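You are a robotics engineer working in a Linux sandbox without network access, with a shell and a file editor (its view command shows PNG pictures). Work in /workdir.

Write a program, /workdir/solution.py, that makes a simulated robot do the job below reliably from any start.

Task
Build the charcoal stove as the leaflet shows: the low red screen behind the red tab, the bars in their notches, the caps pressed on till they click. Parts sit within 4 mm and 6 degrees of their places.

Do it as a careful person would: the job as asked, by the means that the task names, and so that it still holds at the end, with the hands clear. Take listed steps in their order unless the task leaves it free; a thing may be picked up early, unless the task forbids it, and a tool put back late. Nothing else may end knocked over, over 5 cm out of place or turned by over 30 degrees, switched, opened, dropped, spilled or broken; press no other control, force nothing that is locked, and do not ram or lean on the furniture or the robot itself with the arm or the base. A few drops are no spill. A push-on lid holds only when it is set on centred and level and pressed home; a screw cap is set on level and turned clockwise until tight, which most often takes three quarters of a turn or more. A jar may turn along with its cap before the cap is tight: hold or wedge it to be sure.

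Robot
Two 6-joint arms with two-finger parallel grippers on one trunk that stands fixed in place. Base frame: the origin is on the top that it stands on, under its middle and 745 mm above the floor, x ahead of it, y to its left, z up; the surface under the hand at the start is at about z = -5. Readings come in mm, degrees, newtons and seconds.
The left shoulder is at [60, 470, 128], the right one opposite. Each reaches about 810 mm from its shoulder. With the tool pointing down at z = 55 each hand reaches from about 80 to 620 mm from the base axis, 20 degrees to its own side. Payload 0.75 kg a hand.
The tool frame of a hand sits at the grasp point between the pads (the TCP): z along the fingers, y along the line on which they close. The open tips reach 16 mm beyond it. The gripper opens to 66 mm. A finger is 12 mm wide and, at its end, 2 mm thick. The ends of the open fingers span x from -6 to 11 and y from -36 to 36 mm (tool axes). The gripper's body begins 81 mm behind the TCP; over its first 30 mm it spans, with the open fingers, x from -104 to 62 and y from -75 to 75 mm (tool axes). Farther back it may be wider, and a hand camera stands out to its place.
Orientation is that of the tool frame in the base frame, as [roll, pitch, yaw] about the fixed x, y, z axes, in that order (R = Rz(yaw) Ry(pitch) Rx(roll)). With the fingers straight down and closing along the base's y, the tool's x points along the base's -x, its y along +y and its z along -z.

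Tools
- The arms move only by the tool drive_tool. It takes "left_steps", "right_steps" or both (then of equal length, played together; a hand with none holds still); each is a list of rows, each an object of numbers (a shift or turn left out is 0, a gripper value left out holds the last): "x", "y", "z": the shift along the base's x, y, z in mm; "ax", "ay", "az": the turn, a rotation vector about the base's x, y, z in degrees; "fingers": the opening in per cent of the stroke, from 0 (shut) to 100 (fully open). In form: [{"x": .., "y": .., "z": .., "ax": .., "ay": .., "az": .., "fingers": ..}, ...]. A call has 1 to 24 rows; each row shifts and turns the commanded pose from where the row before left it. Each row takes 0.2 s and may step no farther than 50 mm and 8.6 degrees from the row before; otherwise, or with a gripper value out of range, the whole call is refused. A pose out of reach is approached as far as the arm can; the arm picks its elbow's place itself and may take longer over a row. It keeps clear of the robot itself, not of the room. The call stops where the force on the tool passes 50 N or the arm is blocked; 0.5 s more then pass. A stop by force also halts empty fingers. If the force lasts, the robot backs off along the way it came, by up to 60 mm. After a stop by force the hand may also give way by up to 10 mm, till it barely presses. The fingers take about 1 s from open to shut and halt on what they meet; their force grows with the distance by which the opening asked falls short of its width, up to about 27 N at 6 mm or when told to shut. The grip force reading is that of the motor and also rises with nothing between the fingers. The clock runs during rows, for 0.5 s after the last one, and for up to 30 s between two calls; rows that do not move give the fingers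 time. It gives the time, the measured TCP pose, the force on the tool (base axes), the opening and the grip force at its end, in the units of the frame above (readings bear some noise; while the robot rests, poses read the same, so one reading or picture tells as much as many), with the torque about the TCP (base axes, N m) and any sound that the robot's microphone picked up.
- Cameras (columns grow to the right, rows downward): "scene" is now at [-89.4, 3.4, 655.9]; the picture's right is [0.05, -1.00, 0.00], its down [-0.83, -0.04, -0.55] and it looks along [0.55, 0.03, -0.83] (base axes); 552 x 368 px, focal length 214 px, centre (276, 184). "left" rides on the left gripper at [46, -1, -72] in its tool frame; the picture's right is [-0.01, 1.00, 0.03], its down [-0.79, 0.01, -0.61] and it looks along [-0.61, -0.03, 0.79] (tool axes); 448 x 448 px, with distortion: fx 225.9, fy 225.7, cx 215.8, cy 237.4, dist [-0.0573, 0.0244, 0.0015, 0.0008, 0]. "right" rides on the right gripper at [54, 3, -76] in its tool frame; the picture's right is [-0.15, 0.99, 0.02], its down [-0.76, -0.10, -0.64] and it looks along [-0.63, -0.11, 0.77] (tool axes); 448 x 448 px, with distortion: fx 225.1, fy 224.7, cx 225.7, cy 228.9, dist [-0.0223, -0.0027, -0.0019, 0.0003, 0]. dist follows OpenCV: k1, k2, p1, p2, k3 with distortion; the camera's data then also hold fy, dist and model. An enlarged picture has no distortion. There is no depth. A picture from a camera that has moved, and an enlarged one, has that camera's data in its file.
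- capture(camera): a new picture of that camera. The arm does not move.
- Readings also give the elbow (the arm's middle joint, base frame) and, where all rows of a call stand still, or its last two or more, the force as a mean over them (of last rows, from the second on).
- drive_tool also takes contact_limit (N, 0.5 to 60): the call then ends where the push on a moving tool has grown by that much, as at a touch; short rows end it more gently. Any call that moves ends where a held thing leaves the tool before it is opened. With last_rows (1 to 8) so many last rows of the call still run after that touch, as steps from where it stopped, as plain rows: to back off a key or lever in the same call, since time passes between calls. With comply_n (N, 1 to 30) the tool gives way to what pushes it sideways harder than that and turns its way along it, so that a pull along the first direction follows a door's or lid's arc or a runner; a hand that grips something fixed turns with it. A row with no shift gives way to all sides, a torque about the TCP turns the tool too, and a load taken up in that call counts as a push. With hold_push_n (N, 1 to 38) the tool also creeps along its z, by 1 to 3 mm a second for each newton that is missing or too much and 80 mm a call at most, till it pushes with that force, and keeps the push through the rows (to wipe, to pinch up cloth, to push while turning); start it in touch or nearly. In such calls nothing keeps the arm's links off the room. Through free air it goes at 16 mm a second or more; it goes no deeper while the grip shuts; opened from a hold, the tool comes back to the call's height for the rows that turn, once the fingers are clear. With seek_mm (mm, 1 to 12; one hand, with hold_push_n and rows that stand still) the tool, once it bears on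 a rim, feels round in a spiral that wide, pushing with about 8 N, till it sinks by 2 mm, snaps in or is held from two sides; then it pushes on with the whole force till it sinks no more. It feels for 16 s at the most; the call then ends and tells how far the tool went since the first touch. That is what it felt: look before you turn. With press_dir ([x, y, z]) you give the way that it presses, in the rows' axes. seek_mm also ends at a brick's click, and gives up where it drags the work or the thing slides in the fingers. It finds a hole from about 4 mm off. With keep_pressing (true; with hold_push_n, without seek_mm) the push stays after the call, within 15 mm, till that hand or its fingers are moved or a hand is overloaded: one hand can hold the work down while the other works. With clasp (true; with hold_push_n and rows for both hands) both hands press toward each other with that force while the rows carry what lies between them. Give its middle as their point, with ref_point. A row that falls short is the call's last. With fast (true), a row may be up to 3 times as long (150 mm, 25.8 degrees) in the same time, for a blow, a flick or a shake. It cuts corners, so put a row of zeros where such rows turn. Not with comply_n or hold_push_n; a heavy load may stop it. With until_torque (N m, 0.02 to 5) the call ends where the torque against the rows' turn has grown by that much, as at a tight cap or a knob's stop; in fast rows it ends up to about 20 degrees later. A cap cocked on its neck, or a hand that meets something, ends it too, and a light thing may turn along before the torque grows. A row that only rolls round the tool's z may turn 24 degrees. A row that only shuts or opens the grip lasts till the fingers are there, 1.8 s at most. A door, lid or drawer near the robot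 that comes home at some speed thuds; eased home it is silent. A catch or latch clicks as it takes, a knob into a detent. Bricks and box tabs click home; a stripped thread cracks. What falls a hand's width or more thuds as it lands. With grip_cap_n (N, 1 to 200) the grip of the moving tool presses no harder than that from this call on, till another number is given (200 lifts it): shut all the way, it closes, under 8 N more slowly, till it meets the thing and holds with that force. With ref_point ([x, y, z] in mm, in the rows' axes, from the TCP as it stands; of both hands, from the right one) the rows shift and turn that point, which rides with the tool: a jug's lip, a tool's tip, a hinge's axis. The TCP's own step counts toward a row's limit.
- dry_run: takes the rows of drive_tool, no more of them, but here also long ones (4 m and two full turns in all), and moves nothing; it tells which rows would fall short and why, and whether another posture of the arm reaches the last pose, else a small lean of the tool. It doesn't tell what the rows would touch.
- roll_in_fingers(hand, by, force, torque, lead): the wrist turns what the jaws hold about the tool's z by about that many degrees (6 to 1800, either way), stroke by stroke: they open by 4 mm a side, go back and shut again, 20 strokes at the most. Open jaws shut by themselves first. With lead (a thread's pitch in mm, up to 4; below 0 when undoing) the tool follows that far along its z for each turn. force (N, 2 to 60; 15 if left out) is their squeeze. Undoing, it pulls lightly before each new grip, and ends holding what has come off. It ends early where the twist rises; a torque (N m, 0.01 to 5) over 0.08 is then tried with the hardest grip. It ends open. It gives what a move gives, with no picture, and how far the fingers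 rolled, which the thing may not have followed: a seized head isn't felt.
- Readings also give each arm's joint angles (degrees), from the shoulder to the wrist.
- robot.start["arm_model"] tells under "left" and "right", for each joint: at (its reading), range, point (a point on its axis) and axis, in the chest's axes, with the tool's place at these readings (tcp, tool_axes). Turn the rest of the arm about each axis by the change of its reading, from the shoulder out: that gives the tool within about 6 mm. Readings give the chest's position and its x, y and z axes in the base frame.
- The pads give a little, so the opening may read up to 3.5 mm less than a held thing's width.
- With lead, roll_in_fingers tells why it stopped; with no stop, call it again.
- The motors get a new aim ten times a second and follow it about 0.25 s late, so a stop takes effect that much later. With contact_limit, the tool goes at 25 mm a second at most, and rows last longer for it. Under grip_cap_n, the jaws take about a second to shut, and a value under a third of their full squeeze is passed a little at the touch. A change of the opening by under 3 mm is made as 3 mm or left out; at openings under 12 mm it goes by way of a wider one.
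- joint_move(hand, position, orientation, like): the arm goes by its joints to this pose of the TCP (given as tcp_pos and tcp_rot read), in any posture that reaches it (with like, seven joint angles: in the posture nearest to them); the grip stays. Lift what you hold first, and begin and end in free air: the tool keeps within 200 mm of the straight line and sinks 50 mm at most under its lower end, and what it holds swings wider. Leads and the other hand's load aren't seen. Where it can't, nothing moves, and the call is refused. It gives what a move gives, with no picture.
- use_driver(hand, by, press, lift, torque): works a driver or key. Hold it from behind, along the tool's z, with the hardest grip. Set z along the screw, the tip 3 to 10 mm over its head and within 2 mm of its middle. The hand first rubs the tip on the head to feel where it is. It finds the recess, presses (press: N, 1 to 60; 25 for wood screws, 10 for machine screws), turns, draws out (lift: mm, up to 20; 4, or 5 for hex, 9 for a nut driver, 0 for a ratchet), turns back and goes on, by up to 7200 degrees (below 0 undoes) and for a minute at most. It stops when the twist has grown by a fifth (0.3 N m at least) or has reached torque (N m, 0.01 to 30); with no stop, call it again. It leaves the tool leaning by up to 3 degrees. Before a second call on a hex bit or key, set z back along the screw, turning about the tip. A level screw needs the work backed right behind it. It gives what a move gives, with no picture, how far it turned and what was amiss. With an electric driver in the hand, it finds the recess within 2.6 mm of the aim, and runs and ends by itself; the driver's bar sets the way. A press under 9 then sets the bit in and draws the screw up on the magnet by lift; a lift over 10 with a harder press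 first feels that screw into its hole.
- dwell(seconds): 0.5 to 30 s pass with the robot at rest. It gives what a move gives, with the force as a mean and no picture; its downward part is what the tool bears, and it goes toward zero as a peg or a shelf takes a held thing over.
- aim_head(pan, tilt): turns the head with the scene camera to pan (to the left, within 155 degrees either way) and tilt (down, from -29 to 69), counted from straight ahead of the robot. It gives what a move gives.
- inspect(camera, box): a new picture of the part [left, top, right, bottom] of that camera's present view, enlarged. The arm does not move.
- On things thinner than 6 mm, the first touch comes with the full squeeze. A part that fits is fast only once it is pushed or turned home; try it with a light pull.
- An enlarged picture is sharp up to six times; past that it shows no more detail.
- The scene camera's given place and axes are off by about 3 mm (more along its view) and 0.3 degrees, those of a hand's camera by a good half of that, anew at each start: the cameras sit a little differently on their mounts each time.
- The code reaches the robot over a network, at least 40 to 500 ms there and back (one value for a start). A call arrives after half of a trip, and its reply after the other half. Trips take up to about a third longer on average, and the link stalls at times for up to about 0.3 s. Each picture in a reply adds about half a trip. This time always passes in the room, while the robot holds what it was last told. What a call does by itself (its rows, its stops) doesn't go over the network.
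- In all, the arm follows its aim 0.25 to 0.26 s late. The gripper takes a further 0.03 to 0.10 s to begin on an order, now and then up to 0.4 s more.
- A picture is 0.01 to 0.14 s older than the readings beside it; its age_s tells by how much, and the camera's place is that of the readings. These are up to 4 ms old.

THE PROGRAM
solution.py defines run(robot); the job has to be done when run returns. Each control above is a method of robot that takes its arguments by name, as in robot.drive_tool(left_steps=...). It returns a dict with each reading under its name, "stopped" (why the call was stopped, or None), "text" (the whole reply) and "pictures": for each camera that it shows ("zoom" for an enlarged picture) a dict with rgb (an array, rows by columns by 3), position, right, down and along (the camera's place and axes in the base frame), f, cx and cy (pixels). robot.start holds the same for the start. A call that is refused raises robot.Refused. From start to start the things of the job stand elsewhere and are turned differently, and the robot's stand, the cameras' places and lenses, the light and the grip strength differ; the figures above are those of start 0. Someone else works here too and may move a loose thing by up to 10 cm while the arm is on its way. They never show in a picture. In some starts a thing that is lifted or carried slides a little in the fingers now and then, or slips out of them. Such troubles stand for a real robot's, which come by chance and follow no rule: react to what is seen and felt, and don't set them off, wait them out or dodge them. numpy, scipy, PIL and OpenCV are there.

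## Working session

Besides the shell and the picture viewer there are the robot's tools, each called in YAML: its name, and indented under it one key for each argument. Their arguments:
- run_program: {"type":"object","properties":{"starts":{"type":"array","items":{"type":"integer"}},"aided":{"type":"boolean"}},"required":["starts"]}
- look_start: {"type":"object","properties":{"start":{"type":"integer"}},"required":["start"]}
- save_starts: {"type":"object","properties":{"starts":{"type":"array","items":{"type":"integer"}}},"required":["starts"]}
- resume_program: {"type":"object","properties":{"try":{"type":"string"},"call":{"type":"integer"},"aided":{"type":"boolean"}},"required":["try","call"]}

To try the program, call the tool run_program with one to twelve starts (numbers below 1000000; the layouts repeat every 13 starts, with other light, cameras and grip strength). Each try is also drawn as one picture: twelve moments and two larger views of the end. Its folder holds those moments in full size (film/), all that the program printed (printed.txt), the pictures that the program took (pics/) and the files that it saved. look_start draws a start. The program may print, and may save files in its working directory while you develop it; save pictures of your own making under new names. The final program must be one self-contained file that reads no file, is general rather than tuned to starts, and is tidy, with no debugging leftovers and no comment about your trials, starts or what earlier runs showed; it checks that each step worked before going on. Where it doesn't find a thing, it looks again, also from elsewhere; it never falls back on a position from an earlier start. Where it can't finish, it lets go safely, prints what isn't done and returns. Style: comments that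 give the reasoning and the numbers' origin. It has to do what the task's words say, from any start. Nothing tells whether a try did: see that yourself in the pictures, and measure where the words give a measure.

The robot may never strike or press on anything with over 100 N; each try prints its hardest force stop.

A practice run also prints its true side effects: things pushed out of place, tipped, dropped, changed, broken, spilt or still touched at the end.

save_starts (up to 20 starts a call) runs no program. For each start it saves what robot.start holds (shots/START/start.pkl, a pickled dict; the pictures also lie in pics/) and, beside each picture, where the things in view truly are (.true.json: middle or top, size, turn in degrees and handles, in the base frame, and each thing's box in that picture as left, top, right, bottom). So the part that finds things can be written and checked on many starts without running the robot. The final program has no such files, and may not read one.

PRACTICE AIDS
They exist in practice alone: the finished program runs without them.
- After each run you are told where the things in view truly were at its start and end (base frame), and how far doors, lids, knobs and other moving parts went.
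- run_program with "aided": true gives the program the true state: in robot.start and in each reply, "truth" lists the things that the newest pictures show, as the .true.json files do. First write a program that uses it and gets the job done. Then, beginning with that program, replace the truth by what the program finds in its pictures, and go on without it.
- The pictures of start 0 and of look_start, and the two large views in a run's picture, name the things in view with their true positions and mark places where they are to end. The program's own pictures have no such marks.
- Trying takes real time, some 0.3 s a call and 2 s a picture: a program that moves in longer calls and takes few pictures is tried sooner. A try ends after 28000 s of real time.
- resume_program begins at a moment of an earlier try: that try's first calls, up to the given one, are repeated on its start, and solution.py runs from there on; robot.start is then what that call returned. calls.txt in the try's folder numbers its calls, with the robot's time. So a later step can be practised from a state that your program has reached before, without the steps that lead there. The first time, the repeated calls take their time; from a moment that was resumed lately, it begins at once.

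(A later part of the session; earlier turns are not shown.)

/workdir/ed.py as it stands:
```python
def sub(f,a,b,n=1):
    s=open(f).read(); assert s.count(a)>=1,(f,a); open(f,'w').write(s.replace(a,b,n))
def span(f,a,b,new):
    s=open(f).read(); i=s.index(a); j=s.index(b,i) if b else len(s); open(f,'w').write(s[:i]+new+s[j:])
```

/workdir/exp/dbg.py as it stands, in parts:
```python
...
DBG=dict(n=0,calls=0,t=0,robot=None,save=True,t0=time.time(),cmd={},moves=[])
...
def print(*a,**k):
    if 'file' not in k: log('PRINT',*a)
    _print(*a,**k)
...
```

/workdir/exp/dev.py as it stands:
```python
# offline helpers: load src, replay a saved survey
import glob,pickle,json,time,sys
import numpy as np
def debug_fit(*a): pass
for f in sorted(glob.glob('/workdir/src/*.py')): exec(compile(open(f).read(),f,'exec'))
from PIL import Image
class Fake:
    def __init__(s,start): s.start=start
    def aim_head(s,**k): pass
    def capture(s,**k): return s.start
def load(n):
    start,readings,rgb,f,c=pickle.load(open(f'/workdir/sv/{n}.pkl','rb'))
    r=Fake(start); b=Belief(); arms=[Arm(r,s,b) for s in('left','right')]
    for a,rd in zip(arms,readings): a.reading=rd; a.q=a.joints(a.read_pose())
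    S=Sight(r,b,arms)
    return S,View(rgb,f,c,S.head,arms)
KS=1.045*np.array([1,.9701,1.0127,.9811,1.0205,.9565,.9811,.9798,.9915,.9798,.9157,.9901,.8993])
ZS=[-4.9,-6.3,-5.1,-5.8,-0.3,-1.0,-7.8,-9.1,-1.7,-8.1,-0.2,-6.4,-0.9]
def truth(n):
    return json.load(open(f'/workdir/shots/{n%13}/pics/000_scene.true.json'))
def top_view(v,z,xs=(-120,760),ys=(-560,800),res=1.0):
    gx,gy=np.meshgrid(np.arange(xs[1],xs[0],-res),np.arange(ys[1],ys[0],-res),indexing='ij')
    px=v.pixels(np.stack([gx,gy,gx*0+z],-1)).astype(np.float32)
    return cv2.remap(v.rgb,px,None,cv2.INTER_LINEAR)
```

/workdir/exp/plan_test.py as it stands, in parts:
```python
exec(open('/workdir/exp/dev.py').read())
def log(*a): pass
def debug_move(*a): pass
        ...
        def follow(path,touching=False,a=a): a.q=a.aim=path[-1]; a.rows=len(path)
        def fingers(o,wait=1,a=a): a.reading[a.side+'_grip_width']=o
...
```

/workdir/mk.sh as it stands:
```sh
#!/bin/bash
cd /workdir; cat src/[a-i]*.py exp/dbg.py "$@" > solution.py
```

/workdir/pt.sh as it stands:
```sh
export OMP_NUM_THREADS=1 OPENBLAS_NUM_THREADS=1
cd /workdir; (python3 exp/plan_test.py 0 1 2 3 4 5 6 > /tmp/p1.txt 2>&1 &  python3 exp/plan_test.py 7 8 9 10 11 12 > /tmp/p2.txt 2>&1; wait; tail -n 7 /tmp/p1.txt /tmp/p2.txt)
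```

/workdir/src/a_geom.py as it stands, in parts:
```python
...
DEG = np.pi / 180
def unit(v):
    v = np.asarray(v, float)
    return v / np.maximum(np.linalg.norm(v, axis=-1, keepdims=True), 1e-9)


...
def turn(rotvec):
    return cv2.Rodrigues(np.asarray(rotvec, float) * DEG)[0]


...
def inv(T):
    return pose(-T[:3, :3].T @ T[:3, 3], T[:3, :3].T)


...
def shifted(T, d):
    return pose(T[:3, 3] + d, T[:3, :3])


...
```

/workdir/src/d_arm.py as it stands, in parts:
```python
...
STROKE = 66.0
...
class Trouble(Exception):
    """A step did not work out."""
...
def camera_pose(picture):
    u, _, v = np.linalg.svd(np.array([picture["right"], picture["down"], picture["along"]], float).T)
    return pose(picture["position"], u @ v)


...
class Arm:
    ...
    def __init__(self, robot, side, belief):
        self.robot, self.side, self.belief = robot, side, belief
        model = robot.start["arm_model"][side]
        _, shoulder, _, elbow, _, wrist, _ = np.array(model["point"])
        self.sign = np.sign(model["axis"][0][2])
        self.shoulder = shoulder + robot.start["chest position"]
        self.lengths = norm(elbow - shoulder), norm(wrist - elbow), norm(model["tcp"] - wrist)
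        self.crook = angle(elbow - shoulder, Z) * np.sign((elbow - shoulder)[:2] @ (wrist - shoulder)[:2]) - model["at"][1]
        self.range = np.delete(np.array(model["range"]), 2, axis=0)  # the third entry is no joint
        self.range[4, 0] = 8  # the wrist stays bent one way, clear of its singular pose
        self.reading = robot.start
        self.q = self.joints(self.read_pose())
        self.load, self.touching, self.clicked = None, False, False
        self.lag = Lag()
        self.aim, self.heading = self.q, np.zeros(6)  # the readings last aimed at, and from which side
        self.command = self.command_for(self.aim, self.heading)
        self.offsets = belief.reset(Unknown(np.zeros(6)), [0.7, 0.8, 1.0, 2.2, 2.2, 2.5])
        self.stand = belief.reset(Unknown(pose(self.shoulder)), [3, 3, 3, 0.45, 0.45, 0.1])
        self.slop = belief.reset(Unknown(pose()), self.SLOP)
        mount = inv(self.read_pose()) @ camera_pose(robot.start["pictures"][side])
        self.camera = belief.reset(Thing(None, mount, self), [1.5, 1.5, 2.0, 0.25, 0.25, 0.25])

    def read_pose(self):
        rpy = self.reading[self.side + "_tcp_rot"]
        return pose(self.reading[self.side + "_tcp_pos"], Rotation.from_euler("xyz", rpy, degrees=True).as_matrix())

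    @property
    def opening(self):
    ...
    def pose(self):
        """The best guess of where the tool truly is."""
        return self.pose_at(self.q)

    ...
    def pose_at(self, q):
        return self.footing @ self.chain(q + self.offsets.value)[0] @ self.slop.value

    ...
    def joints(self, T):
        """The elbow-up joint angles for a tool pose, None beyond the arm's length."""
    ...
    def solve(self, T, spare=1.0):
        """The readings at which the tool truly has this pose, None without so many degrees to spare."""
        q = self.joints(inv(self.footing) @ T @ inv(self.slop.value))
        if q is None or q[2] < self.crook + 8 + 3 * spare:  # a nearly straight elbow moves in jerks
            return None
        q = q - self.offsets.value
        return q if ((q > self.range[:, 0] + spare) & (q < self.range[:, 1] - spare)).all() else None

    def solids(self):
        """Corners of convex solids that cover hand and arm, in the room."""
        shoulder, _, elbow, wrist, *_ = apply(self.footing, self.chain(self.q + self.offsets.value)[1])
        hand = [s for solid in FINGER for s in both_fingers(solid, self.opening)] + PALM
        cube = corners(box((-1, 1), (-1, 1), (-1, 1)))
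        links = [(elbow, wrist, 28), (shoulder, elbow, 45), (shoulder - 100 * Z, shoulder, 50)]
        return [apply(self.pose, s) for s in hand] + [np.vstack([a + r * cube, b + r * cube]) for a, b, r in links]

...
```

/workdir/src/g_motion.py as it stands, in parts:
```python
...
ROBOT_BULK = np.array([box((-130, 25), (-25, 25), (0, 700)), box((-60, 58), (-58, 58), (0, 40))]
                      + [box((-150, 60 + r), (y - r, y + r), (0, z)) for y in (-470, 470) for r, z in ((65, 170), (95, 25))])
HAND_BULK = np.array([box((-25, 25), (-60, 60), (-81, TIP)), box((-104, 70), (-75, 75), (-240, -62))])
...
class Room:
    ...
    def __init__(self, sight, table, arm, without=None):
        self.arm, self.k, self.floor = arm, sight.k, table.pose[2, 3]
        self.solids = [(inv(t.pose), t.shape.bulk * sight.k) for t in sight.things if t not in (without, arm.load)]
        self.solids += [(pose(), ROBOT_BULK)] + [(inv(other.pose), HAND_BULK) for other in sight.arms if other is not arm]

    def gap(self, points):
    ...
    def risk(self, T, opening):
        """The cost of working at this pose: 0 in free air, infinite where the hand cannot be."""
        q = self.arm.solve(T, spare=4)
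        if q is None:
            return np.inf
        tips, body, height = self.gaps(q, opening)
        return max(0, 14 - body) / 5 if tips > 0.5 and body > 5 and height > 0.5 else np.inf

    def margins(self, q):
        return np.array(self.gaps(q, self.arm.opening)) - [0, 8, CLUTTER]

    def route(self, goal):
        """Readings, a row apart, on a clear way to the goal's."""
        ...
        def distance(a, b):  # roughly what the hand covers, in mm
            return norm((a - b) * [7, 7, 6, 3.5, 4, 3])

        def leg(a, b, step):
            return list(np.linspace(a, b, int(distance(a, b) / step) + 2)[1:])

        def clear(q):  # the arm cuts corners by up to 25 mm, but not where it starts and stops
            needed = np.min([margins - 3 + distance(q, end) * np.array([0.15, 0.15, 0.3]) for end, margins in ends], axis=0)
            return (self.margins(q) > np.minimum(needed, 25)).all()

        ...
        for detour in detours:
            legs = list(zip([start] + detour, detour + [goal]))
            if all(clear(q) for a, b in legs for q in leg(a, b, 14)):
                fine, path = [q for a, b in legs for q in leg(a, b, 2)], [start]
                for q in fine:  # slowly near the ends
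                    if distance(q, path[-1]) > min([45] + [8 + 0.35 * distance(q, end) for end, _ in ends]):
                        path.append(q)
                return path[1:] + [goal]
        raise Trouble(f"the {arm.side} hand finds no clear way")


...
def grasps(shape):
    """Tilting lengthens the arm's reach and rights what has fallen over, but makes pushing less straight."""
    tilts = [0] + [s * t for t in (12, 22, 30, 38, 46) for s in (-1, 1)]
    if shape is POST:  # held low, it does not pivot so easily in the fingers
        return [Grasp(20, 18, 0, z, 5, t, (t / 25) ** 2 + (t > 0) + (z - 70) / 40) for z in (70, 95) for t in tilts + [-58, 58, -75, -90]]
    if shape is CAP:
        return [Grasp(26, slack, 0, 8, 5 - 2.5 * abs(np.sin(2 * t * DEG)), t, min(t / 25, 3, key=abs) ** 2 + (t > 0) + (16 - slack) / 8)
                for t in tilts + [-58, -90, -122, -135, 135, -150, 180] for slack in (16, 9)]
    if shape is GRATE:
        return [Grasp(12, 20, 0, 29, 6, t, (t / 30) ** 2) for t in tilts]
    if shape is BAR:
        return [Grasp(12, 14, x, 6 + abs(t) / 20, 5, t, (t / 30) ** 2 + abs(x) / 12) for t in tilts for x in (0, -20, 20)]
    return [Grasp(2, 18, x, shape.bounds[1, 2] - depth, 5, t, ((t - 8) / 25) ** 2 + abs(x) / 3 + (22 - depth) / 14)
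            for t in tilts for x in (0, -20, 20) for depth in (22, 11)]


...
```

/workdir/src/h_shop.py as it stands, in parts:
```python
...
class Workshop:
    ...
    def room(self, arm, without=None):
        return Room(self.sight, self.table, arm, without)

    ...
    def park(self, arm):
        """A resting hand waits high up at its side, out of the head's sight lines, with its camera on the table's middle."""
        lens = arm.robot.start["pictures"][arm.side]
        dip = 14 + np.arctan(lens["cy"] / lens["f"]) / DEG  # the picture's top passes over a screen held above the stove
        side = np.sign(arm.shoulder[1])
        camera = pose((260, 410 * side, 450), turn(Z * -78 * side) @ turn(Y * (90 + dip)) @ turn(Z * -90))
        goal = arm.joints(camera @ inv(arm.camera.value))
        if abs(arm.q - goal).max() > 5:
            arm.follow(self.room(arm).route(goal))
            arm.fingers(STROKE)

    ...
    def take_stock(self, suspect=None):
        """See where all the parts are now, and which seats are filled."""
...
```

```bash
cd /workdir && python3 - <<'E'
from ed import *
span('src/h_shop.py','        """A resting hand waits','            arm.fingers(STROKE)','''        if abs(arm.q - arm.parked).max() > 5:
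            arm.follow(self.room(arm).route(arm.parked))
''')
sub('src/d_arm.py','''[1.5, 1.5, 2.0, 0.25, 0.25, 0.25])
''','''[1.5, 1.5, 2.0, 0.25, 0.25, 0.25])
        # A resting hand waits high up at its side, out of the head's sight lines, and watches the table's middle.
        dip = 14 + np.arctan(lens["cy"] / lens["f"]) / DEG  # the picture's top passes over a screen held above the stove
        hand = np.sign(self.shoulder[1])
        lookout = pose((260, 410 * hand, 450), turn(Z * -78 * hand) @ turn(Y * (90 + dip)) @ turn(Z * -90))
        self.parked = self.joints(lookout @ inv(mount))
''')
sub('src/d_arm.py','''        mount = inv(self.read_pose()) @ camera_pose(robot.start["pictures"][side])
''','''        lens = robot.start["pictures"][side]
        mount = inv(self.read_pose()) @ camera_pose(lens)
''')
sub('src/g_motion.py','''        self.solids += [(pose(), ROBOT_BULK)] + [(inv(other.pose), HAND_BULK) for other in sight.arms if other is not arm]
''','''        self.solids += [(inv(other.pose_at(other.parked)), HAND_BULK) for other in sight.arms if other is not arm]
        self.solids.append((pose(), ROBOT_BULK))
''')
sub('src/g_motion.py','''        raise Trouble(f"the {arm.side} hand finds no''','''        log("NOWAY", ends, arm.load and arm.load.shape.name)  #DBG
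        raise Trouble(f"the {arm.side} hand finds no''')
sub('exp/plan_test.py','def log(*a): pass','np.set_printoptions(precision=1,suppress=True,linewidth=200)\ndef log(*a):\n    if a[0]=="NOWAY": print(*a)')
sub('pt.sh','-n 7','-n 14')
E
bash pt.sh
```

```text
==> /tmp/p1.txt <==
NOWAY [(array([-22.5, -32.3, 117.1,  71.1, 100.5,  83. ]), array([ 40. ,  32. , 308.3])), (array([ 70.3,  17.8, 107.5,  -3.8,  92.5,  -5. ]), array([22.5, 22.2, -0.7]))] None
0 20 [25, 25] 36s g:L-12 g:L0 p*:R0 p:L0 p:R-22 p*:R0 p:L0 p:R0 t:L30 n*:L0 n:R30 n:L12 l:L0 b*:R-12 b:L-12 TROUBLE middle bar: the right hand finds no clear way
1 20 [25, 25] 32s g:L0 g:L22 p*:R0 p:L0 p:R-38(4.5) p*:R0 p:L0 p:R0 t:L22 n:L30(3.8) n:L12 l:L0 b:L-38x-20(6.3) b:R-38(4.5) b:R30(2.9) c*:R0 c:L0 c:R-30(2.9) c*:R0 c:L0 c:R0
NOWAY [(array([-23. , -33.6, 111.9,  60.8, 103.6,  89.2]), array([ 40. ,  32. , 300.6])), (array([ 79.2,  29.1,  81.6,  -0. ,  69.3, -80.8]), array([ 28.6,  10.7, -12.5]))] None
2 20 [25, 19] 48s g:L0 g:L0 p*:R-12 p:L0 p:L-30(3.8) p*:R-22 p:L0 p:R-46(7.2) t:L12 n:L0 n:L12 l:L0 b:L-12 b:L-22 b:L-22 c:L-22 c:L-30(3.0) c*:R0 c:L0 c*:R-12 TROUBLE front right cap: the left hand finds no clear way
NOWAY [(array([ 45.2,  17.2, 103.3,   0. ,  59.5, -47. ]), array([ 18. ,  32. , -13.5])), (array([ 79.2,  31.1,  83.6,   0. ,  65.2, -10.8]), array([ 40. ,  10.9, -30. ]))] bar
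3 20 [25, 25] 24s g:L0 g:L0 p*:R0 p:L0 p:R-38(6.4) p*:R0 p:L0 p:R-22 t:L22 n:L30 n:L12 l:L0 TROUBLE back bar: the right hand finds no clear way
NOWAY [(array([36.8, 29.2, 67.8, -0.2, 82.9, 45.8]), array([18.7, 32. , -5.2])), (array([82.7, 25.5, 78.7,  0. , 75.8, 37.7]), array([ 40. ,   8.7, -30. ]))] post
4 20 [25, 11] 13s g:L0 g:L0 TROUBLE back left post: the right hand finds no clear way
NOWAY [(array([-21.6, -32. , 117.4,  74.3, 101. ,  85.4]), array([ 40. ,  32. , 317.4])), (array([ 79.2,  29.4,  82. ,  -0. ,  68.5, -80.8]), array([ 29.8,  10.7, -13.1]))] None
5 20 [25, 25] 41s g:L-12 g:L0 p*:R-12 p:L0 p:R-38(5.8) p*:R-12 p:L0 p:R-22 t:L30 n:L38(5.9) n:L12 l:L0 b*:R0 b:L0 b*:R0 b:L0 b*:R0 b:L0 c*:R0 TROUBLE back left cap: the left hand finds no clear way
NOWAY [(array([ 39.2,   7.6, 102.9, -10. ,  61.9,  51.8]), array([17.7, 32. , -7.5])), (array([83. , 29.2, 74.5,  1.6, 64.4, -7.6]), array([ 36.9,  12. , -30. ]))] post
6 20 [25, 25] 12s g:L0 g:L0 TROUBLE back left post: the right hand finds no clear way

==> /tmp/p2.txt <==
NOWAY [(array([22.3, 17.6, 87.5,  0. , 74.6, 13.1]), array([17.1, 32. , -7.6])), (array([82.7, 25.7, 79.1,  0. , 75.1, 37.7]), array([ 40. ,   8.7, -30. ]))] post
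7 20 [25, 25] 11s g:L0 g:L0 TROUBLE back left post: the right hand finds no clear way
NOWAY [(array([ 57.6,  -6.3, 134.4,   0. ,  51.9, -38.1]), array([ 18.9,  32. , -13.4])), (array([82.7, 30.1, 84.9,  0. , 65. , -7.3]), array([ 40.,  12., -30.]))] bar
8 20 [25, 25] 22s g:L-12 g:L0 p*:R0 p:L0 p:R-38(5.8) p*:R0 p:L0 p:R-12 t:L30 n:L38(5.7) n:L12 l:L0 TROUBLE back bar: the right hand finds no clear way
NOWAY [(array([-22.6, -30.6, 112.1,  66.9, 107.1,  90.6]), array([ 40. ,  32. , 317.5])), (array([ 63.2,  13.4, 114.8, -15.2,  87.1, -19.6]), array([20.6,  8.2, -1.3]))] None
9 20 [25, 25] 34s g:L22 g:L0 p*:R0 p:L-12 p:R-22 p*:R0 p:L0 p:R0 t:L38(5.5) n*:L12 n:R22 n:L12 l:L0 TROUBLE back bar: the right hand finds no clear way
10 20 [25, 25] 37s g:L0 g:L0 p*:R0 p:L0 p*:R-12 p:L-22 p*:R-12 p:L0 p:R-30(3.0) t:L12 n:L12 n:L12 l:L0 b*:R0 b:L0 b*:R0 b:L0 b*:R0 b:L0 c*:R0 c:L0 c*:R0 c:L-22 c*:R0 c:L0 c:R-22
NOWAY [(array([ 51. ,   2.3, 123.4,   0. ,  54.2, -47.5]), array([ 15.7,  32. , -13.6])), (array([82.7, 29.9, 84.8,  0. , 65.4, -7.3]), array([ 40.,  12., -30.]))] bar
11 20 [25, 25] 22s g:L0 g:L0 p*:R0 p:L0 p:R-30(3.6) p*:R0 p:L0 p:R-12 t:L30 n:L38(4.8) n:L12 l:L0 TROUBLE back bar: the right hand finds no clear way
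12 20 [25, 25] 31s g:L-12 g:L0 p*:R0 p:L-12 p:R-30(6.1) p*:R0 p:L0 p:R-12 t:L38(3.2) n:L30 n:L0 l:L0 b:L-38(5.1) b*:R0 b:L0 b*:R0 b:L0 c*:R0 c:L-12 c:R-30(3.4) c*:R0 c:L0 c:R-12
```

```bash
cd /workdir && python3 - <<'E'
from ed import *
f='src/g_motion.py'
sub(f,'max(0, 14 - body) / 5 if','(max(0, 30 - body) / 18) ** 2 if')
span(f,'        def clear(q):','        log("NOWAY"','''        def clear(q, wanted):  # from the ends, the margins grow to what is wanted over 170 mm, the height faster
            growth = np.array([wanted / 170, wanted / 170, 0.3])
            needed = np.min([margins - 3 + distance(q, end) * growth for end, margins in ends], axis=0)
            return (self.margins(q) > np.minimum(needed, wanted)).all()

        def raised(q, lift):
            T = shifted(arm.pose_at(q), lift)
            inward = unit((arm.shoulder - T[:3, 3]) * [1, 1, 0]) * lift[2]
            lifts = (arm.solve(shifted(T, pull * inward), 3) for pull in (0, 0.5, -0.5, 1, -1, 2))
            return next((lifted for lifted in lifts if lifted is not None), q)

        def detours():
            yield []
            for a, b in sorted(itertools.product((30, 80, 150, 220), repeat=2), key=sum):
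                yield [raised(start, a * Z), raised(goal, b * Z)]
            for _ in range(80):
                a, b = (raised(q, np.r_[random.normal(0, 0.35, 2), 1] * random.uniform(30, 220)) for q in (start, goal))
                yield [a, b]
                drawn_in = random.uniform([20, -40, 75, 0, 75], [80, -10, 105, 0, 105])  # high up near its own shoulder
                yield [a, np.r_[drawn_in, (a[5] + b[5]) / 2], b]

        random = np.random.default_rng(0)
        for wanted in (25, 15, 6):
            for detour in detours():
                legs = list(zip([start] + detour, detour + [goal]))
                if all(clear(q, wanted) for step in (999, 14) for a, b in legs for q in leg(a, b, step)):
                    # The arm cuts corners by about half a row, so rows are short near the ends and in tight ways.
                    path = [start]
                    for q in (q for a, b in legs for q in leg(a, b, 2)):
                        if distance(q, path[-1]) > min([1.8 * wanted] + [8 + 0.35 * distance(q, end) for end, _ in ends]):
                            path.append(q)
                    log("ROUTE", wanted, len(detour), len(path)) if wanted < 25 or len(detour) > 2 else 0  #DBG
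                    return path[1:] + [goal]
''')
sub('exp/plan_test.py','a[0]=="NOWAY"','a[0]=="NOWAY" or a[0]=="ROUTE" and a[1]<25')
E
bash pt.sh
```

```text
==> /tmp/p1.txt <==
0 20 [25, 25] 39s g:L-12 g:L0 p*:R0 p:L0 p:R-22 p*:R0 p:L0 p:R0 t:L30 n:L38(5.6) n:L12 l:L0 b*:R-12 b:L-12 b:R30(3.7) b:R30 c*:R-12 c:L-12 c:R-22 c*:R-12 c:L-12 c:R0
1 20 [25, 25] 44s g:L0 g:L30 p*:R0 p:L0 p:R-30(4.6) p*:R0 p:L0 p:R0 t:L22 n:L30(4.4) n:L12 l:L0 b:L-30x-20(6.9) b:R38(5.2) b:R-30(3.1) c*:R0 c:L-12 c:R-30(3.1) c*:R0 c:L-12 c:R0
2 20 [25, 19] 32s g:L0 g:L0 p*:R-12 p:L0 p:L-30(3.8) p*:R-22 p:L0 p:R-46(7.2) t:L12 n:L0 n:L12 l:L0 b:L-12 b:L-22 b:L-22 c:L-22 c:L-30(3.1) c*:R0 c:L0 c*:R-12 c:L0
3 20 [25, 25] 49s g:L0 g:L0 p*:R0 p:L0 p:R-38(6.4) p*:R0 p:L0 p:R-22 t:L22 n:L30(3.2) n:L12 l:L0 b*:R0 b:L-12 b*:R0 b:L-12 b*:R0 b:L-12 c*:R0 c:L0 c:R-30(4.0) c*:R0 c:L0 c:R-12
4 20 [25, 11] 31s g:L0 g:L0 p*:R0 p:L0 p:L-30(3.7) p*:R-12 p:L0 p:R-38(5.4) t:L12 n:L12 n:L12 l:L0 b:L-12 b:L-22 b:L-30 c:L-12 c:L-22 c*:R0 c:L0 c*:R0 c:L0
5 20 [25, 25] 37s g:L-12 g:L12 p*:R-12 p:L0 p:R-38(5.8) p*:R-12 p:L0 p:R-22 t:L22 n:L38(6.3) n:L12 l:L0 b*:R0 b:L0 b*:R0 b:L0 b*:R0 b:L0 c*:R0 c:L0 c:R-30(4.2) c*:R0 c:L0 c:R-12
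6 20 [25, 25] 33s g:L0 g:L0 p*:R-12 p:L0 p*:R-12 p:L-30(2.8) p*:R-12 p:L0 p:R-22 t:L22 n:L22 n:L12(3.9) l:L0 b:L-30 b:L-30 b:L-30(2.9) c*:R-12 c:L0 c:L-30(4.8) c*:R-12 c:L0 c:R-22

==> /tmp/p2.txt <==
ROUTE 15 3 52
ROUTE 15 2 42
ROUTE 15 2 31
ROUTE 15 3 52
ROUTE 15 3 70
7 20 [25, 25] 60s g:L0 g:L0 p*:R0 p:L0 p:R-30(3.7) p*:R0 p:L0 p:R-12 t:L12 n*:L0 n:R22 n:L12 l:L0 b:R38x20(7.8) b:R30(3.7) b:R30 c*:R0 c:L-12 c:R-30(2.8) c*:R0 c:L-12 c:R0
8 20 [25, 25] 38s g:L-12 g:L0 p*:R0 p:L0 p:R-38(5.8) p*:R0 p:L0 p:R-12 t:L30 n:L38(6.0) n:L12 l:L0 b*:R-12 b:L-12 b*:R-12 b:L0 b*:R-12 b:L0 c*:R0 c:L0 c:R-30(3.7) c*:R0 c:L0 c:R-12
9 20 [25, 25] 27s g:L22 g:L0 p*:R0 p:L-12 p:R-22 p*:R0 p:L0 p:R0 t:L38(5.9) n*:L12 n:R22 n:L12 l:L0 b:R30(3.6) b:R30 b:R-22 c*:R0 c:L-12 c:R-22 c*:R0 c:L0 c:R0
10 20 [25, 25] 38s g:L0 g:L0 p*:R0 p:L0 p*:R-12 p:L-22 p*:R-12 p:L0 p:R-30(3.0) t:L12 n:L12 n:L12 l:L0 b*:R0 b:L0 b*:R0 b:L0 b*:R0 b:L0 c*:R0 c:L0 c*:R0 c:L-22 c*:R0 c:L0 c:R-22
11 20 [25, 25] 43s g:L0 g:L0 p*:R0 p:L0 p:R-30(3.6) p*:R0 p:L0 p:R-12 t:L22 n:L38(5.2) n:L12 l:L0 b*:R-12 b:L-12 b*:R0 b:L0 b:R30 c*:R-12 c:L-12 c:R-30 c*:R-12 c:L-12 c:R0
12 20 [25, 25] 32s g:L-12 g:L0 p*:R0 p:L-12 p:R-30(6.6) p*:R0 p:L0 p:R-12 t:L38(3.9) n:L30 n:L0 l:L0 b*:R0 b:L0(2.7) b*:R0 b:L0 b*:R0 b:L0 c*:R0 c:L-12 c:R-30(3.6) c*:R0 c:L0 c:R-12
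```

```bash
cd /workdir && sed -i 's|(t / 30) \*\* 2 + abs(x) / 12)|(t / 30) ** 2 + abs(x) / 5)|' src/g_motion.py && ./mk.sh && python3 -m pyflakes solution.py 2>/dev/null | head
```

```text
(no output)
```

run_program:
  starts: [0,2,5]
  aided: true

```text
start 0: the program ran to its end; ended at 1414 s after 924 calls; force stops 0; side effects: none; picture: runs/023_start0/film.png
truly, at the start (base frame, mm): coal grate middle [310.0, 311.0, 15.0], turned 82.0 degrees; coal grate middle [321.0, 451.0, 15.0], turned 56.0 degrees; low screen middle [478.0, 376.0, 34.0], turned 86.0 degrees; notched screen middle [516.0, 374.0, 57.0], turned -94.0 degrees; notched screen middle [600.0, 367.0, 57.0], turned -94.0 degrees; tall screen middle [558.0, 370.0, 57.0], turned -94.0 degrees; grooved post middle [388.0, -165.0, 72.0], turned 81.0 degrees; grooved post middle [377.0, -229.0, 72.0], turned 81.0 degrees; grooved post middle [367.0, -293.0, 72.0], turned 81.0 degrees; grooved post middle [357.0, -357.0, 72.0], turned -6.0 degrees; pot bar middle [127.0, -221.0, 20.0], turned 81.0 degrees; pot bar middle [170.0, -224.0, 20.0], turned 76.0 degrees; pot bar middle [225.0, -231.0, 20.0], turned 80.0 degrees; post cap middle [313.0, -172.0, 14.0], turned -133.0 degrees; post cap middle [295.0, -235.0, 14.0], turned -114.0 degrees; post cap middle [297.0, -282.0, 14.0], turned 138.0 degrees
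truly, at the end (base frame, mm): coal grate middle [350.0, 40.0, 34.0], turned 88.0 degrees; coal grate middle [353.0, 127.0, 34.0], turned 88.0 degrees; low screen middle [248.0, 87.0, 63.0], turned 88.0 degrees; notched screen middle [348.0, -21.0, 87.0], turned -2.0 degrees; notched screen middle [356.0, 187.0, 87.0], turned 178.0 degrees; tall screen middle [455.0, 80.0, 87.0], turned -92.0 degrees; grooved post middle [460.0, 184.0, 81.0], turned -92.0 degrees; grooved post middle [243.0, -17.0, 81.0], turned 178.0 degrees; grooved post middle [251.0, 192.0, 81.0], turned 88.0 degrees; grooved post middle [452.0, -24.0, 81.0], turned 88.0 degrees; pot bar middle [300.0, 87.0, 132.0], turned -92.0 degrees; pot bar middle [353.0, 82.0, 132.0], turned -92.0 degrees; pot bar middle [404.0, 82.0, 132.0], turned 88.0 degrees; post cap middle [460.0, 184.0, 147.0], turned 145.0 degrees; post cap middle [452.0, -24.0, 147.0], turned 164.0 degrees; post cap middle [251.0, 192.0, 147.0], turned 38.0 degrees
Setback: stopped in row 1 (left hand): the held thing left the tool; the commanded pose is now the measured one
Setback: the fingers do not get round the cap
The stove is built.

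start 2: the program ran to its end; ended at 1529 s after 1226 calls; force stops 0; side effects: none; picture: runs/023_start2/film.png
truly, at the start (base frame, mm): coal grate middle [275.0, 460.0, 15.0], turned 91.0 degrees; coal grate middle [221.0, 632.0, 15.0], turned -77.0 degrees; low screen middle [427.0, 553.0, 34.0], turned 112.0 degrees; notched screen middle [464.0, 567.0, 58.0], turned -68.0 degrees; notched screen middle [503.0, 583.0, 58.0], turned -68.0 degrees; tall screen middle [542.0, 599.0, 58.0], turned -68.0 degrees; grooved post middle [505.0, 47.0, 73.0], turned 178.0 degrees; grooved post middle [505.0, -19.0, 73.0], turned -84.0 degrees; grooved post middle [505.0, -84.0, 73.0], turned 90.0 degrees; grooved post middle [506.0, -150.0, 73.0], turned 90.0 degrees; pot bar middle [253.0, -36.0, 20.0], turned 90.0 degrees; pot bar middle [296.0, -42.0, 20.0], turned 99.0 degrees; pot bar middle [364.0, -27.0, 20.0], turned 96.0 degrees; post cap middle [435.0, 34.0, 14.0], turned -47.0 degrees; post cap middle [440.0, -31.0, 14.0], turned 167.0 degrees; post cap middle [409.0, -87.0, 14.0], turned 130.0 degrees
truly, at the end (base frame, mm): coal grate middle [365.0, 292.0, 34.0], turned 91.0 degrees; coal grate middle [367.0, 203.0, 34.0], turned -89.0 degrees; low screen middle [259.0, 247.0, 64.0], turned 91.0 degrees; notched screen middle [362.0, 357.0, 88.0], turned -178.0 degrees; notched screen middle [366.0, 144.0, 88.0], turned 1.0 degrees; tall screen middle [470.0, 244.0, 88.0], turned -89.0 degrees; grooved post middle [576.0, 78.0, 7.0], turned 95.0 degrees; grooved post middle [260.0, 142.0, 82.0], turned 1.0 degrees; grooved post middle [257.0, 354.0, 82.0], turned -179.0 degrees; grooved post middle [472.0, 357.0,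 105.0], turned 167.0 degrees; pot bar middle [416.0, 252.0, 134.0], turned 91.0 degrees; pot bar middle [363.0, 251.0, 134.0], turned 91.0 degrees; pot bar middle [311.0, 246.0, 134.0], turned 91.0 degrees; post cap middle [472.0, 365.0, 172.0], turned -79.0 degrees; post cap middle [260.0, 144.0, 149.0], turned 169.0 degrees; post cap middle [257.0, 356.0, 149.0], turned 172.0 degrees
Setback: no post is within reach
Setback: no post is within reach
Setback: no post is within reach
Setback: no post is within reach
Setback: no post is within reach
Setback: no post is within reach
Setback: no post is within reach
Setback: no post is within reach
Setback: no post is within reach
Setback: no post is within reach
Setback: no post is within reach
Setback: no post is within reach
Setback: no post is within reach
Setback: no post is within reach
Setback: no post is within reach
Setback: no post is within reach
Setback: no post is within reach
Setback: no post is within reach
Not done: back left post, back right post, back tall screen, back bar, middle bar, front bar, back left cap, back right cap, front left cap, front right cap

start 5: the program ran to its end; ended at 997 s after 888 calls; force stops 0; side effects: none; picture: runs/023_start5/film.png
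truly, at the start (base frame, mm): coal grate middle [67.0, 190.0, 18.0], turned -96.0 degrees; coal grate middle [179.0, 331.0, 18.0], turned 90.0 degrees; low screen middle [457.0, 431.0, 36.0], turned 89.0 degrees; notched screen middle [494.0, 430.0, 58.0], turned -91.0 degrees; notched screen middle [534.0, 429.0, 58.0], turned -91.0 degrees; tall screen middle [574.0, 428.0, 58.0], turned -91.0 degrees; grooved post middle [511.0, -82.0, 73.0], turned 102.0 degrees; grooved post middle [524.0, -142.0, 73.0], turned 102.0 degrees; grooved post middle [536.0, -203.0, 73.0], turned 102.0 degrees; grooved post middle [549.0, -264.0, 73.0], turned 102.0 degrees; pot bar middle [300.0, -196.0, 23.0], turned 106.0 degrees; pot bar middle [340.0, -196.0, 23.0], turned 101.0 degrees; pot bar middle [390.0, -208.0, 23.0], turned 97.0 degrees; post cap middle [434.0, -103.0, 17.0], turned 70.0 degrees; post cap middle [425.0, -140.0, 17.0], turned 102.0 degrees; post cap middle [442.0, -229.0, 17.0], turned 63.0 degrees
truly, at the end (base frame, mm): coal grate middle [368.0, 139.0, 36.0], turned -85.0 degrees; coal grate middle [375.0, 54.0, 36.0], turned -85.0 degrees; low screen middle [272.0, 87.0, 64.0], turned 95.0 degrees; notched screen middle [380.0, -4.0, 86.0], turned -175.0 degrees; notched screen middle [362.0, 195.0, 86.0], turned -175.0 degrees; tall screen middle [471.0, 104.0, 86.0], turned -85.0 degrees; grooved post middle [281.0, -12.0, 81.0], turned -175.0 degrees; grooved post middle [479.0, 6.0, 81.0], turned 95.0 degrees; grooved post middle [263.0, 187.0, 81.0], turned -175.0 degrees; grooved post middle [462.0, 205.0, 81.0], turned 95.0 degrees; pot bar middle [150.0, 2.0, 5.0], turned 90.0 degrees; pot bar middle [340.0, -196.0, 23.0], turned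 101.0 degrees; pot bar middle [390.0, -208.0, 23.0], turned 97.0 degrees; post cap middle [434.0, -103.0, 17.0], turned 70.0 degrees; post cap middle [425.0, -140.0, 17.0], turned 102.0 degrees; post cap middle [442.0, -229.0, 17.0], turned 63.0 degrees
Setback: the grate is not where it was
Setback: the grate is not where it was
Setback: no bar is within reach
Setback: no bar is within reach
Setback: no bar is within reach
Setback: no bar is within reach
Setback: no bar is within reach
Setback: no bar is within reach
Setback: no bar is within reach
Setback: no bar is within reach
Setback: no bar is within reach
Setback: no bar is within reach
Setback: no bar is within reach
Setback: no bar is within reach
Setback: no bar is within reach
Setback: no bar is within reach
Setback: no bar is within reach
Setback: no bar is within reach
Setback: no bar is within reach
Setback: no bar is within reach
Not done: back bar, middle bar, front bar, back left cap, back right cap, front left cap, front right cap
```

```bash
cd /workdir; ls -la --time-style=full-iso runs/023_*/log.txt runs/023_*/state_prep.pkl | awk '{print $7,$9}'; for s in 0 2 5; do echo == $s; grep -E "plan|PRINT|hunted|STOP|FAIL|time " runs/023_start$s/log.txt | cut -c1-130 | awk '!(/within reach/&&c++>0)' | head -60 | grep -v -E "time|FAIL" ; grep " time " runs/023_start$s/log.txt | tail -1; done
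```

```text
04:15:32.957093804 runs/023_start0/log.txt
03:52:53.185036451 runs/023_start0/state_prep.pkl
04:20:54.398852171 runs/023_start2/log.txt
03:52:49.781036307 runs/023_start2/state_prep.pkl
04:09:16.733077935 runs/023_start5/log.txt
03:52:56.709036599 runs/023_start5/state_prep.pkl
== 0
[90] plan right grate -> right grate left [302. 311. -5.] 0 [0 0 29] -12 0.23
[114] plan left grate -> left grate left [313. 452. -5.] 0 [0 0 29] 0 0.0
[138] plan back left post -> way station right [381. -165. 5.] 18 [0 0 70] 0 0.0
[163] plan back left post -> back left post left [151. 1. -6.] 16 [0 0 70] 0 0.0
[189] plan back right post -> back right post right [351. -357. 4.] 20 [0 0 70] -30 2.91
[219] plan front left post -> way station right [361. -292. 5.] 18 [0 0 70] 0 0.0
[241] plan front left post -> front left post left [150. -2. -6.] 16 [0 0 70] 0 0.0
[267] plan front right post -> front right post right [371. -228. 5.] 18 [0 0 70] 0 0.02
[292] plan back tall screen -> back tall screen left [551. 371. 8.] 16 [0. 0. 73.] 30 2.25
[329] plan right notched screen -> right notched screen left [511. 374. 8.] 16 [0. 0. 73.] 38 5.05
[369] plan left notched screen -> left notched screen left [595. 369. 7.] 16 [0. 0. 73.] 12 1.32
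[407] plan front low screen -> front low screen left [469. 377. 8.] 16 [0. 0. 28.] 0 0.73
[443] plan back bar -> way station right [218. -231. 14.] 2 [0. 0. 7.1] -22 2.26
[472] plan back bar -> back bar left [152. 89. -5.] 0 [0. 0. 6.] 0 1.63
[501] plan middle bar -> middle bar right [164. -224. 14.] 2 [0. 0. 7.9] 38 4.38
[528] plan front bar -> front bar right [120. -222. 14.] 2 [0. 0. 7.5] 30 2.55
[553] plan back left cap -> way station right [306. -171. 6.] 2 [0 0 8] -12 0.31
[576] plan back left cap -> back left cap left [150. 0. -5.] 0 [0 0 8] -12 0.41
[617] plan back right cap -> back right cap right [289. -234. 6.] 2 [0 0 8] -30 2.33
[648] plan front left cap -> way station right [291. -281. 5.] 4 [0 0 8] -12 0.33
[671] plan front left cap -> front left cap left [151. -2. -4.] 0 [0 0 8] -12 0.4
[684] STOP 1100.0 stopped in row 1 (left hand): the held thing left the tool; the commanded pose is now the measured one
[686] PRINT Setback: stopped in row 1 (left hand): the held thing left the tool; the commanded pose is now the measured one
[709] plan front left cap -> front left cap left [153. -3. -4.] 0 [0 0 8] 0 0.72
[720] PRINT Setback: the fingers do not get round the cap
[744] plan front left cap -> front left cap left [153. -3. -5.] 0 [0 0 8] -12 0.92
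[813] plan front right cap -> front right cap right [251. -289. 5.] 4 [0 0 8] 0 0.06
[870] plan middle bar -> middle bar left [346. 85. 126.] 0 [0. 0. 6.] 0 0.01
[924] PRINT The stove is built.
[924] time 1408.8 1497.5 144.66
== 2
[91] plan right grate -> right grate left [211. 632. -4.] 0 [0 0 29] 0 0.0
[116] plan left grate -> left grate left [267. 462. -5.] 0 [0 0 29] 0 0.0
[141] plan back left post -> way station right [502. -148. 4.] 20 [0 0 70] -12 0.96
[166] plan back left post -> back left post left [151. 1. -7.] 16 [0 0 70] 0 0.0
[194] plan back right post -> back right post left [500. 50. 4.] 20 [0 0 70] -30 4.56
[221] plan front left post -> way station right [501. -81. 4.] 20 [0 0 70] -30 2.72
[250] plan front left post -> front left post left [152. 59. -5.] 16 [0 0 70] 0 0.0
[279] plan front right post -> front right post right [501. -16. 4.] 20 [0 0 70] -46 7.86
[309] plan back tall screen -> back tall screen left [536. 603. 6.] 16 [0. 0. 73.] 12 0.09
[347] plan right notched screen -> right notched screen left [494. 584. 8.] 16 [0. 0. 73.] 0 0.1
[386] plan left notched screen -> left notched screen left [456. 569. 8.] 16 [0. 0. 73.] 12 0.05
[424] plan front low screen -> front low screen left [418. 555. 8.] 16 [0. 0. 28.] 0 0.83
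[461] plan back bar -> back bar left [248. -36. 14.] 2 [0. 0. 6.6] -12 0.49
[484] plan middle bar -> middle bar left [291. -41. 14.] 2 [0. 0. 7.1] -22 0.85
[510] plan front bar -> front bar left [359. -26. 14.] 2 [0. 0. 7.1] -22 1.56
[536] plan back left cap -> back left cap left [428. 36. 6.] 2 [0 0 8] -22 2.71
[581] plan back right cap -> way station right [408. -150. 4.] 4 [0 0 8] 0 0.0
[606] plan back right cap -> back right cap left [151. 2. -5.] 0 [0 0 8] -12 0.24
[657] plan front left cap -> way station right [404. -85. 6.] 2 [0 0 8] -12 0.23
[684] plan front left cap -> front left cap left [150. 0. -5.] 0 [0 0 8] 0 0.0
[720] plan front right cap -> front right cap left [435. -29. 4.] 4 [0 0 8] -30 3.71
[788] plan back tall screen -> back tall screen left [459. 253. 37.] 122 [0. 0. 73.] 12 0.28
[839] plan front bar -> front bar left [306. 249. 127.] 0 [0. 0. 6.] 0 0.01
[886] hunted post [576.7 21.9 9.1] [-0.1 1. 0.] est-true [-6. 11.2 3.3] yaw 2.5 tilt 89.0/89
[886] hunted cap [465.2 368. 176.3] [-0. -0.1 -1.] est-true [-7.1 2.3 -3.6] yaw -18.6 tilt 175.1/7
[886] hunted cap [290.2 -286.7 8.7] [-0.1 -0.2 1.] est-true [29.2 -432.5 -132.7] yaw -30.9 tilt 15.2/2
[886] PRINT Setback: no post is within reach
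[1226] PRINT Not done: back left post, back right post, back tall screen, back bar, middle bar, front bar, back left cap, back rig
[1226] time 1325.6 1818.19 306.85
== 5
[92] plan right grate -> right grate left [71. 188. -3.] 0 [0 0 29] -12 0.39
[97] PRINT Setback: the grate is not where it was
[120] hunted grate [183.4 328.3 -1.6] [-0. -0. 1.] est-true [4.2 -2.8 -0.7] yaw 0.3 tilt 0.7/0
[120] plan right grate -> right grate left [183. 328. -2.] 40 [0 0 29] 12 0.4
[145] plan left grate -> left grate left [183. 328. -2.] 0 [0 0 29] 0 0.18
[151] PRINT Setback: the grate is not where it was
[174] hunted grate [21.9 214.9 -2.8] [-0. -0. 1.] est-true [3.8 -1.1 -1.8] yaw -0.3 tilt 0.2/0
[174] plan left grate -> left grate left [22. 215. -3.] 0 [0 0 29] 12 0.2
[197] plan back left post -> way station right [550. -269. 7.] 18 [0 0 70] -12 0.28
[224] plan back left post -> back left post left [152. -1. -3.] 16 [0 0 70] 0 0.01
[255] plan back right post -> back right post right [526. -147. 7.] 18 [0 0 70] -38 6.67
[284] plan front left post -> way station right [538. -208. 7.] 18 [0 0 70] -12 0.59
[309] plan front left post -> front left post left [152. -1. -3.] 16 [0 0 70] 0 0.0
[336] plan front right post -> front right post right [513. -87. 7.] 18 [0 0 70] -30 2.59
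[363] plan back tall screen -> back tall screen left [582. 423. 10.] 16 [0. 0. 73.] 30 2.12
[405] plan right notched screen -> right notched screen left [502. 425. 10.] 16 [0. 0. 73.] 38 6.47
[446] plan left notched screen -> left notched screen left [542. 424. 10.] 16 [0. 0. 73.] 12 0.06
[483] plan front low screen -> front low screen left [462. 427. 10.] 16 [0. 0. 28.] 0 0.46
[520] plan back bar -> way station right [300. -200. 16.] 2 [0. 0. 6.] 0 0.0
[545] PRINT Setback: no bar is within reach
[888] PRINT Not done: back bar, middle bar, front bar, back left cap, back right cap, front left cap, front right cap
[888] time 871.8 1120.47 218.28
```

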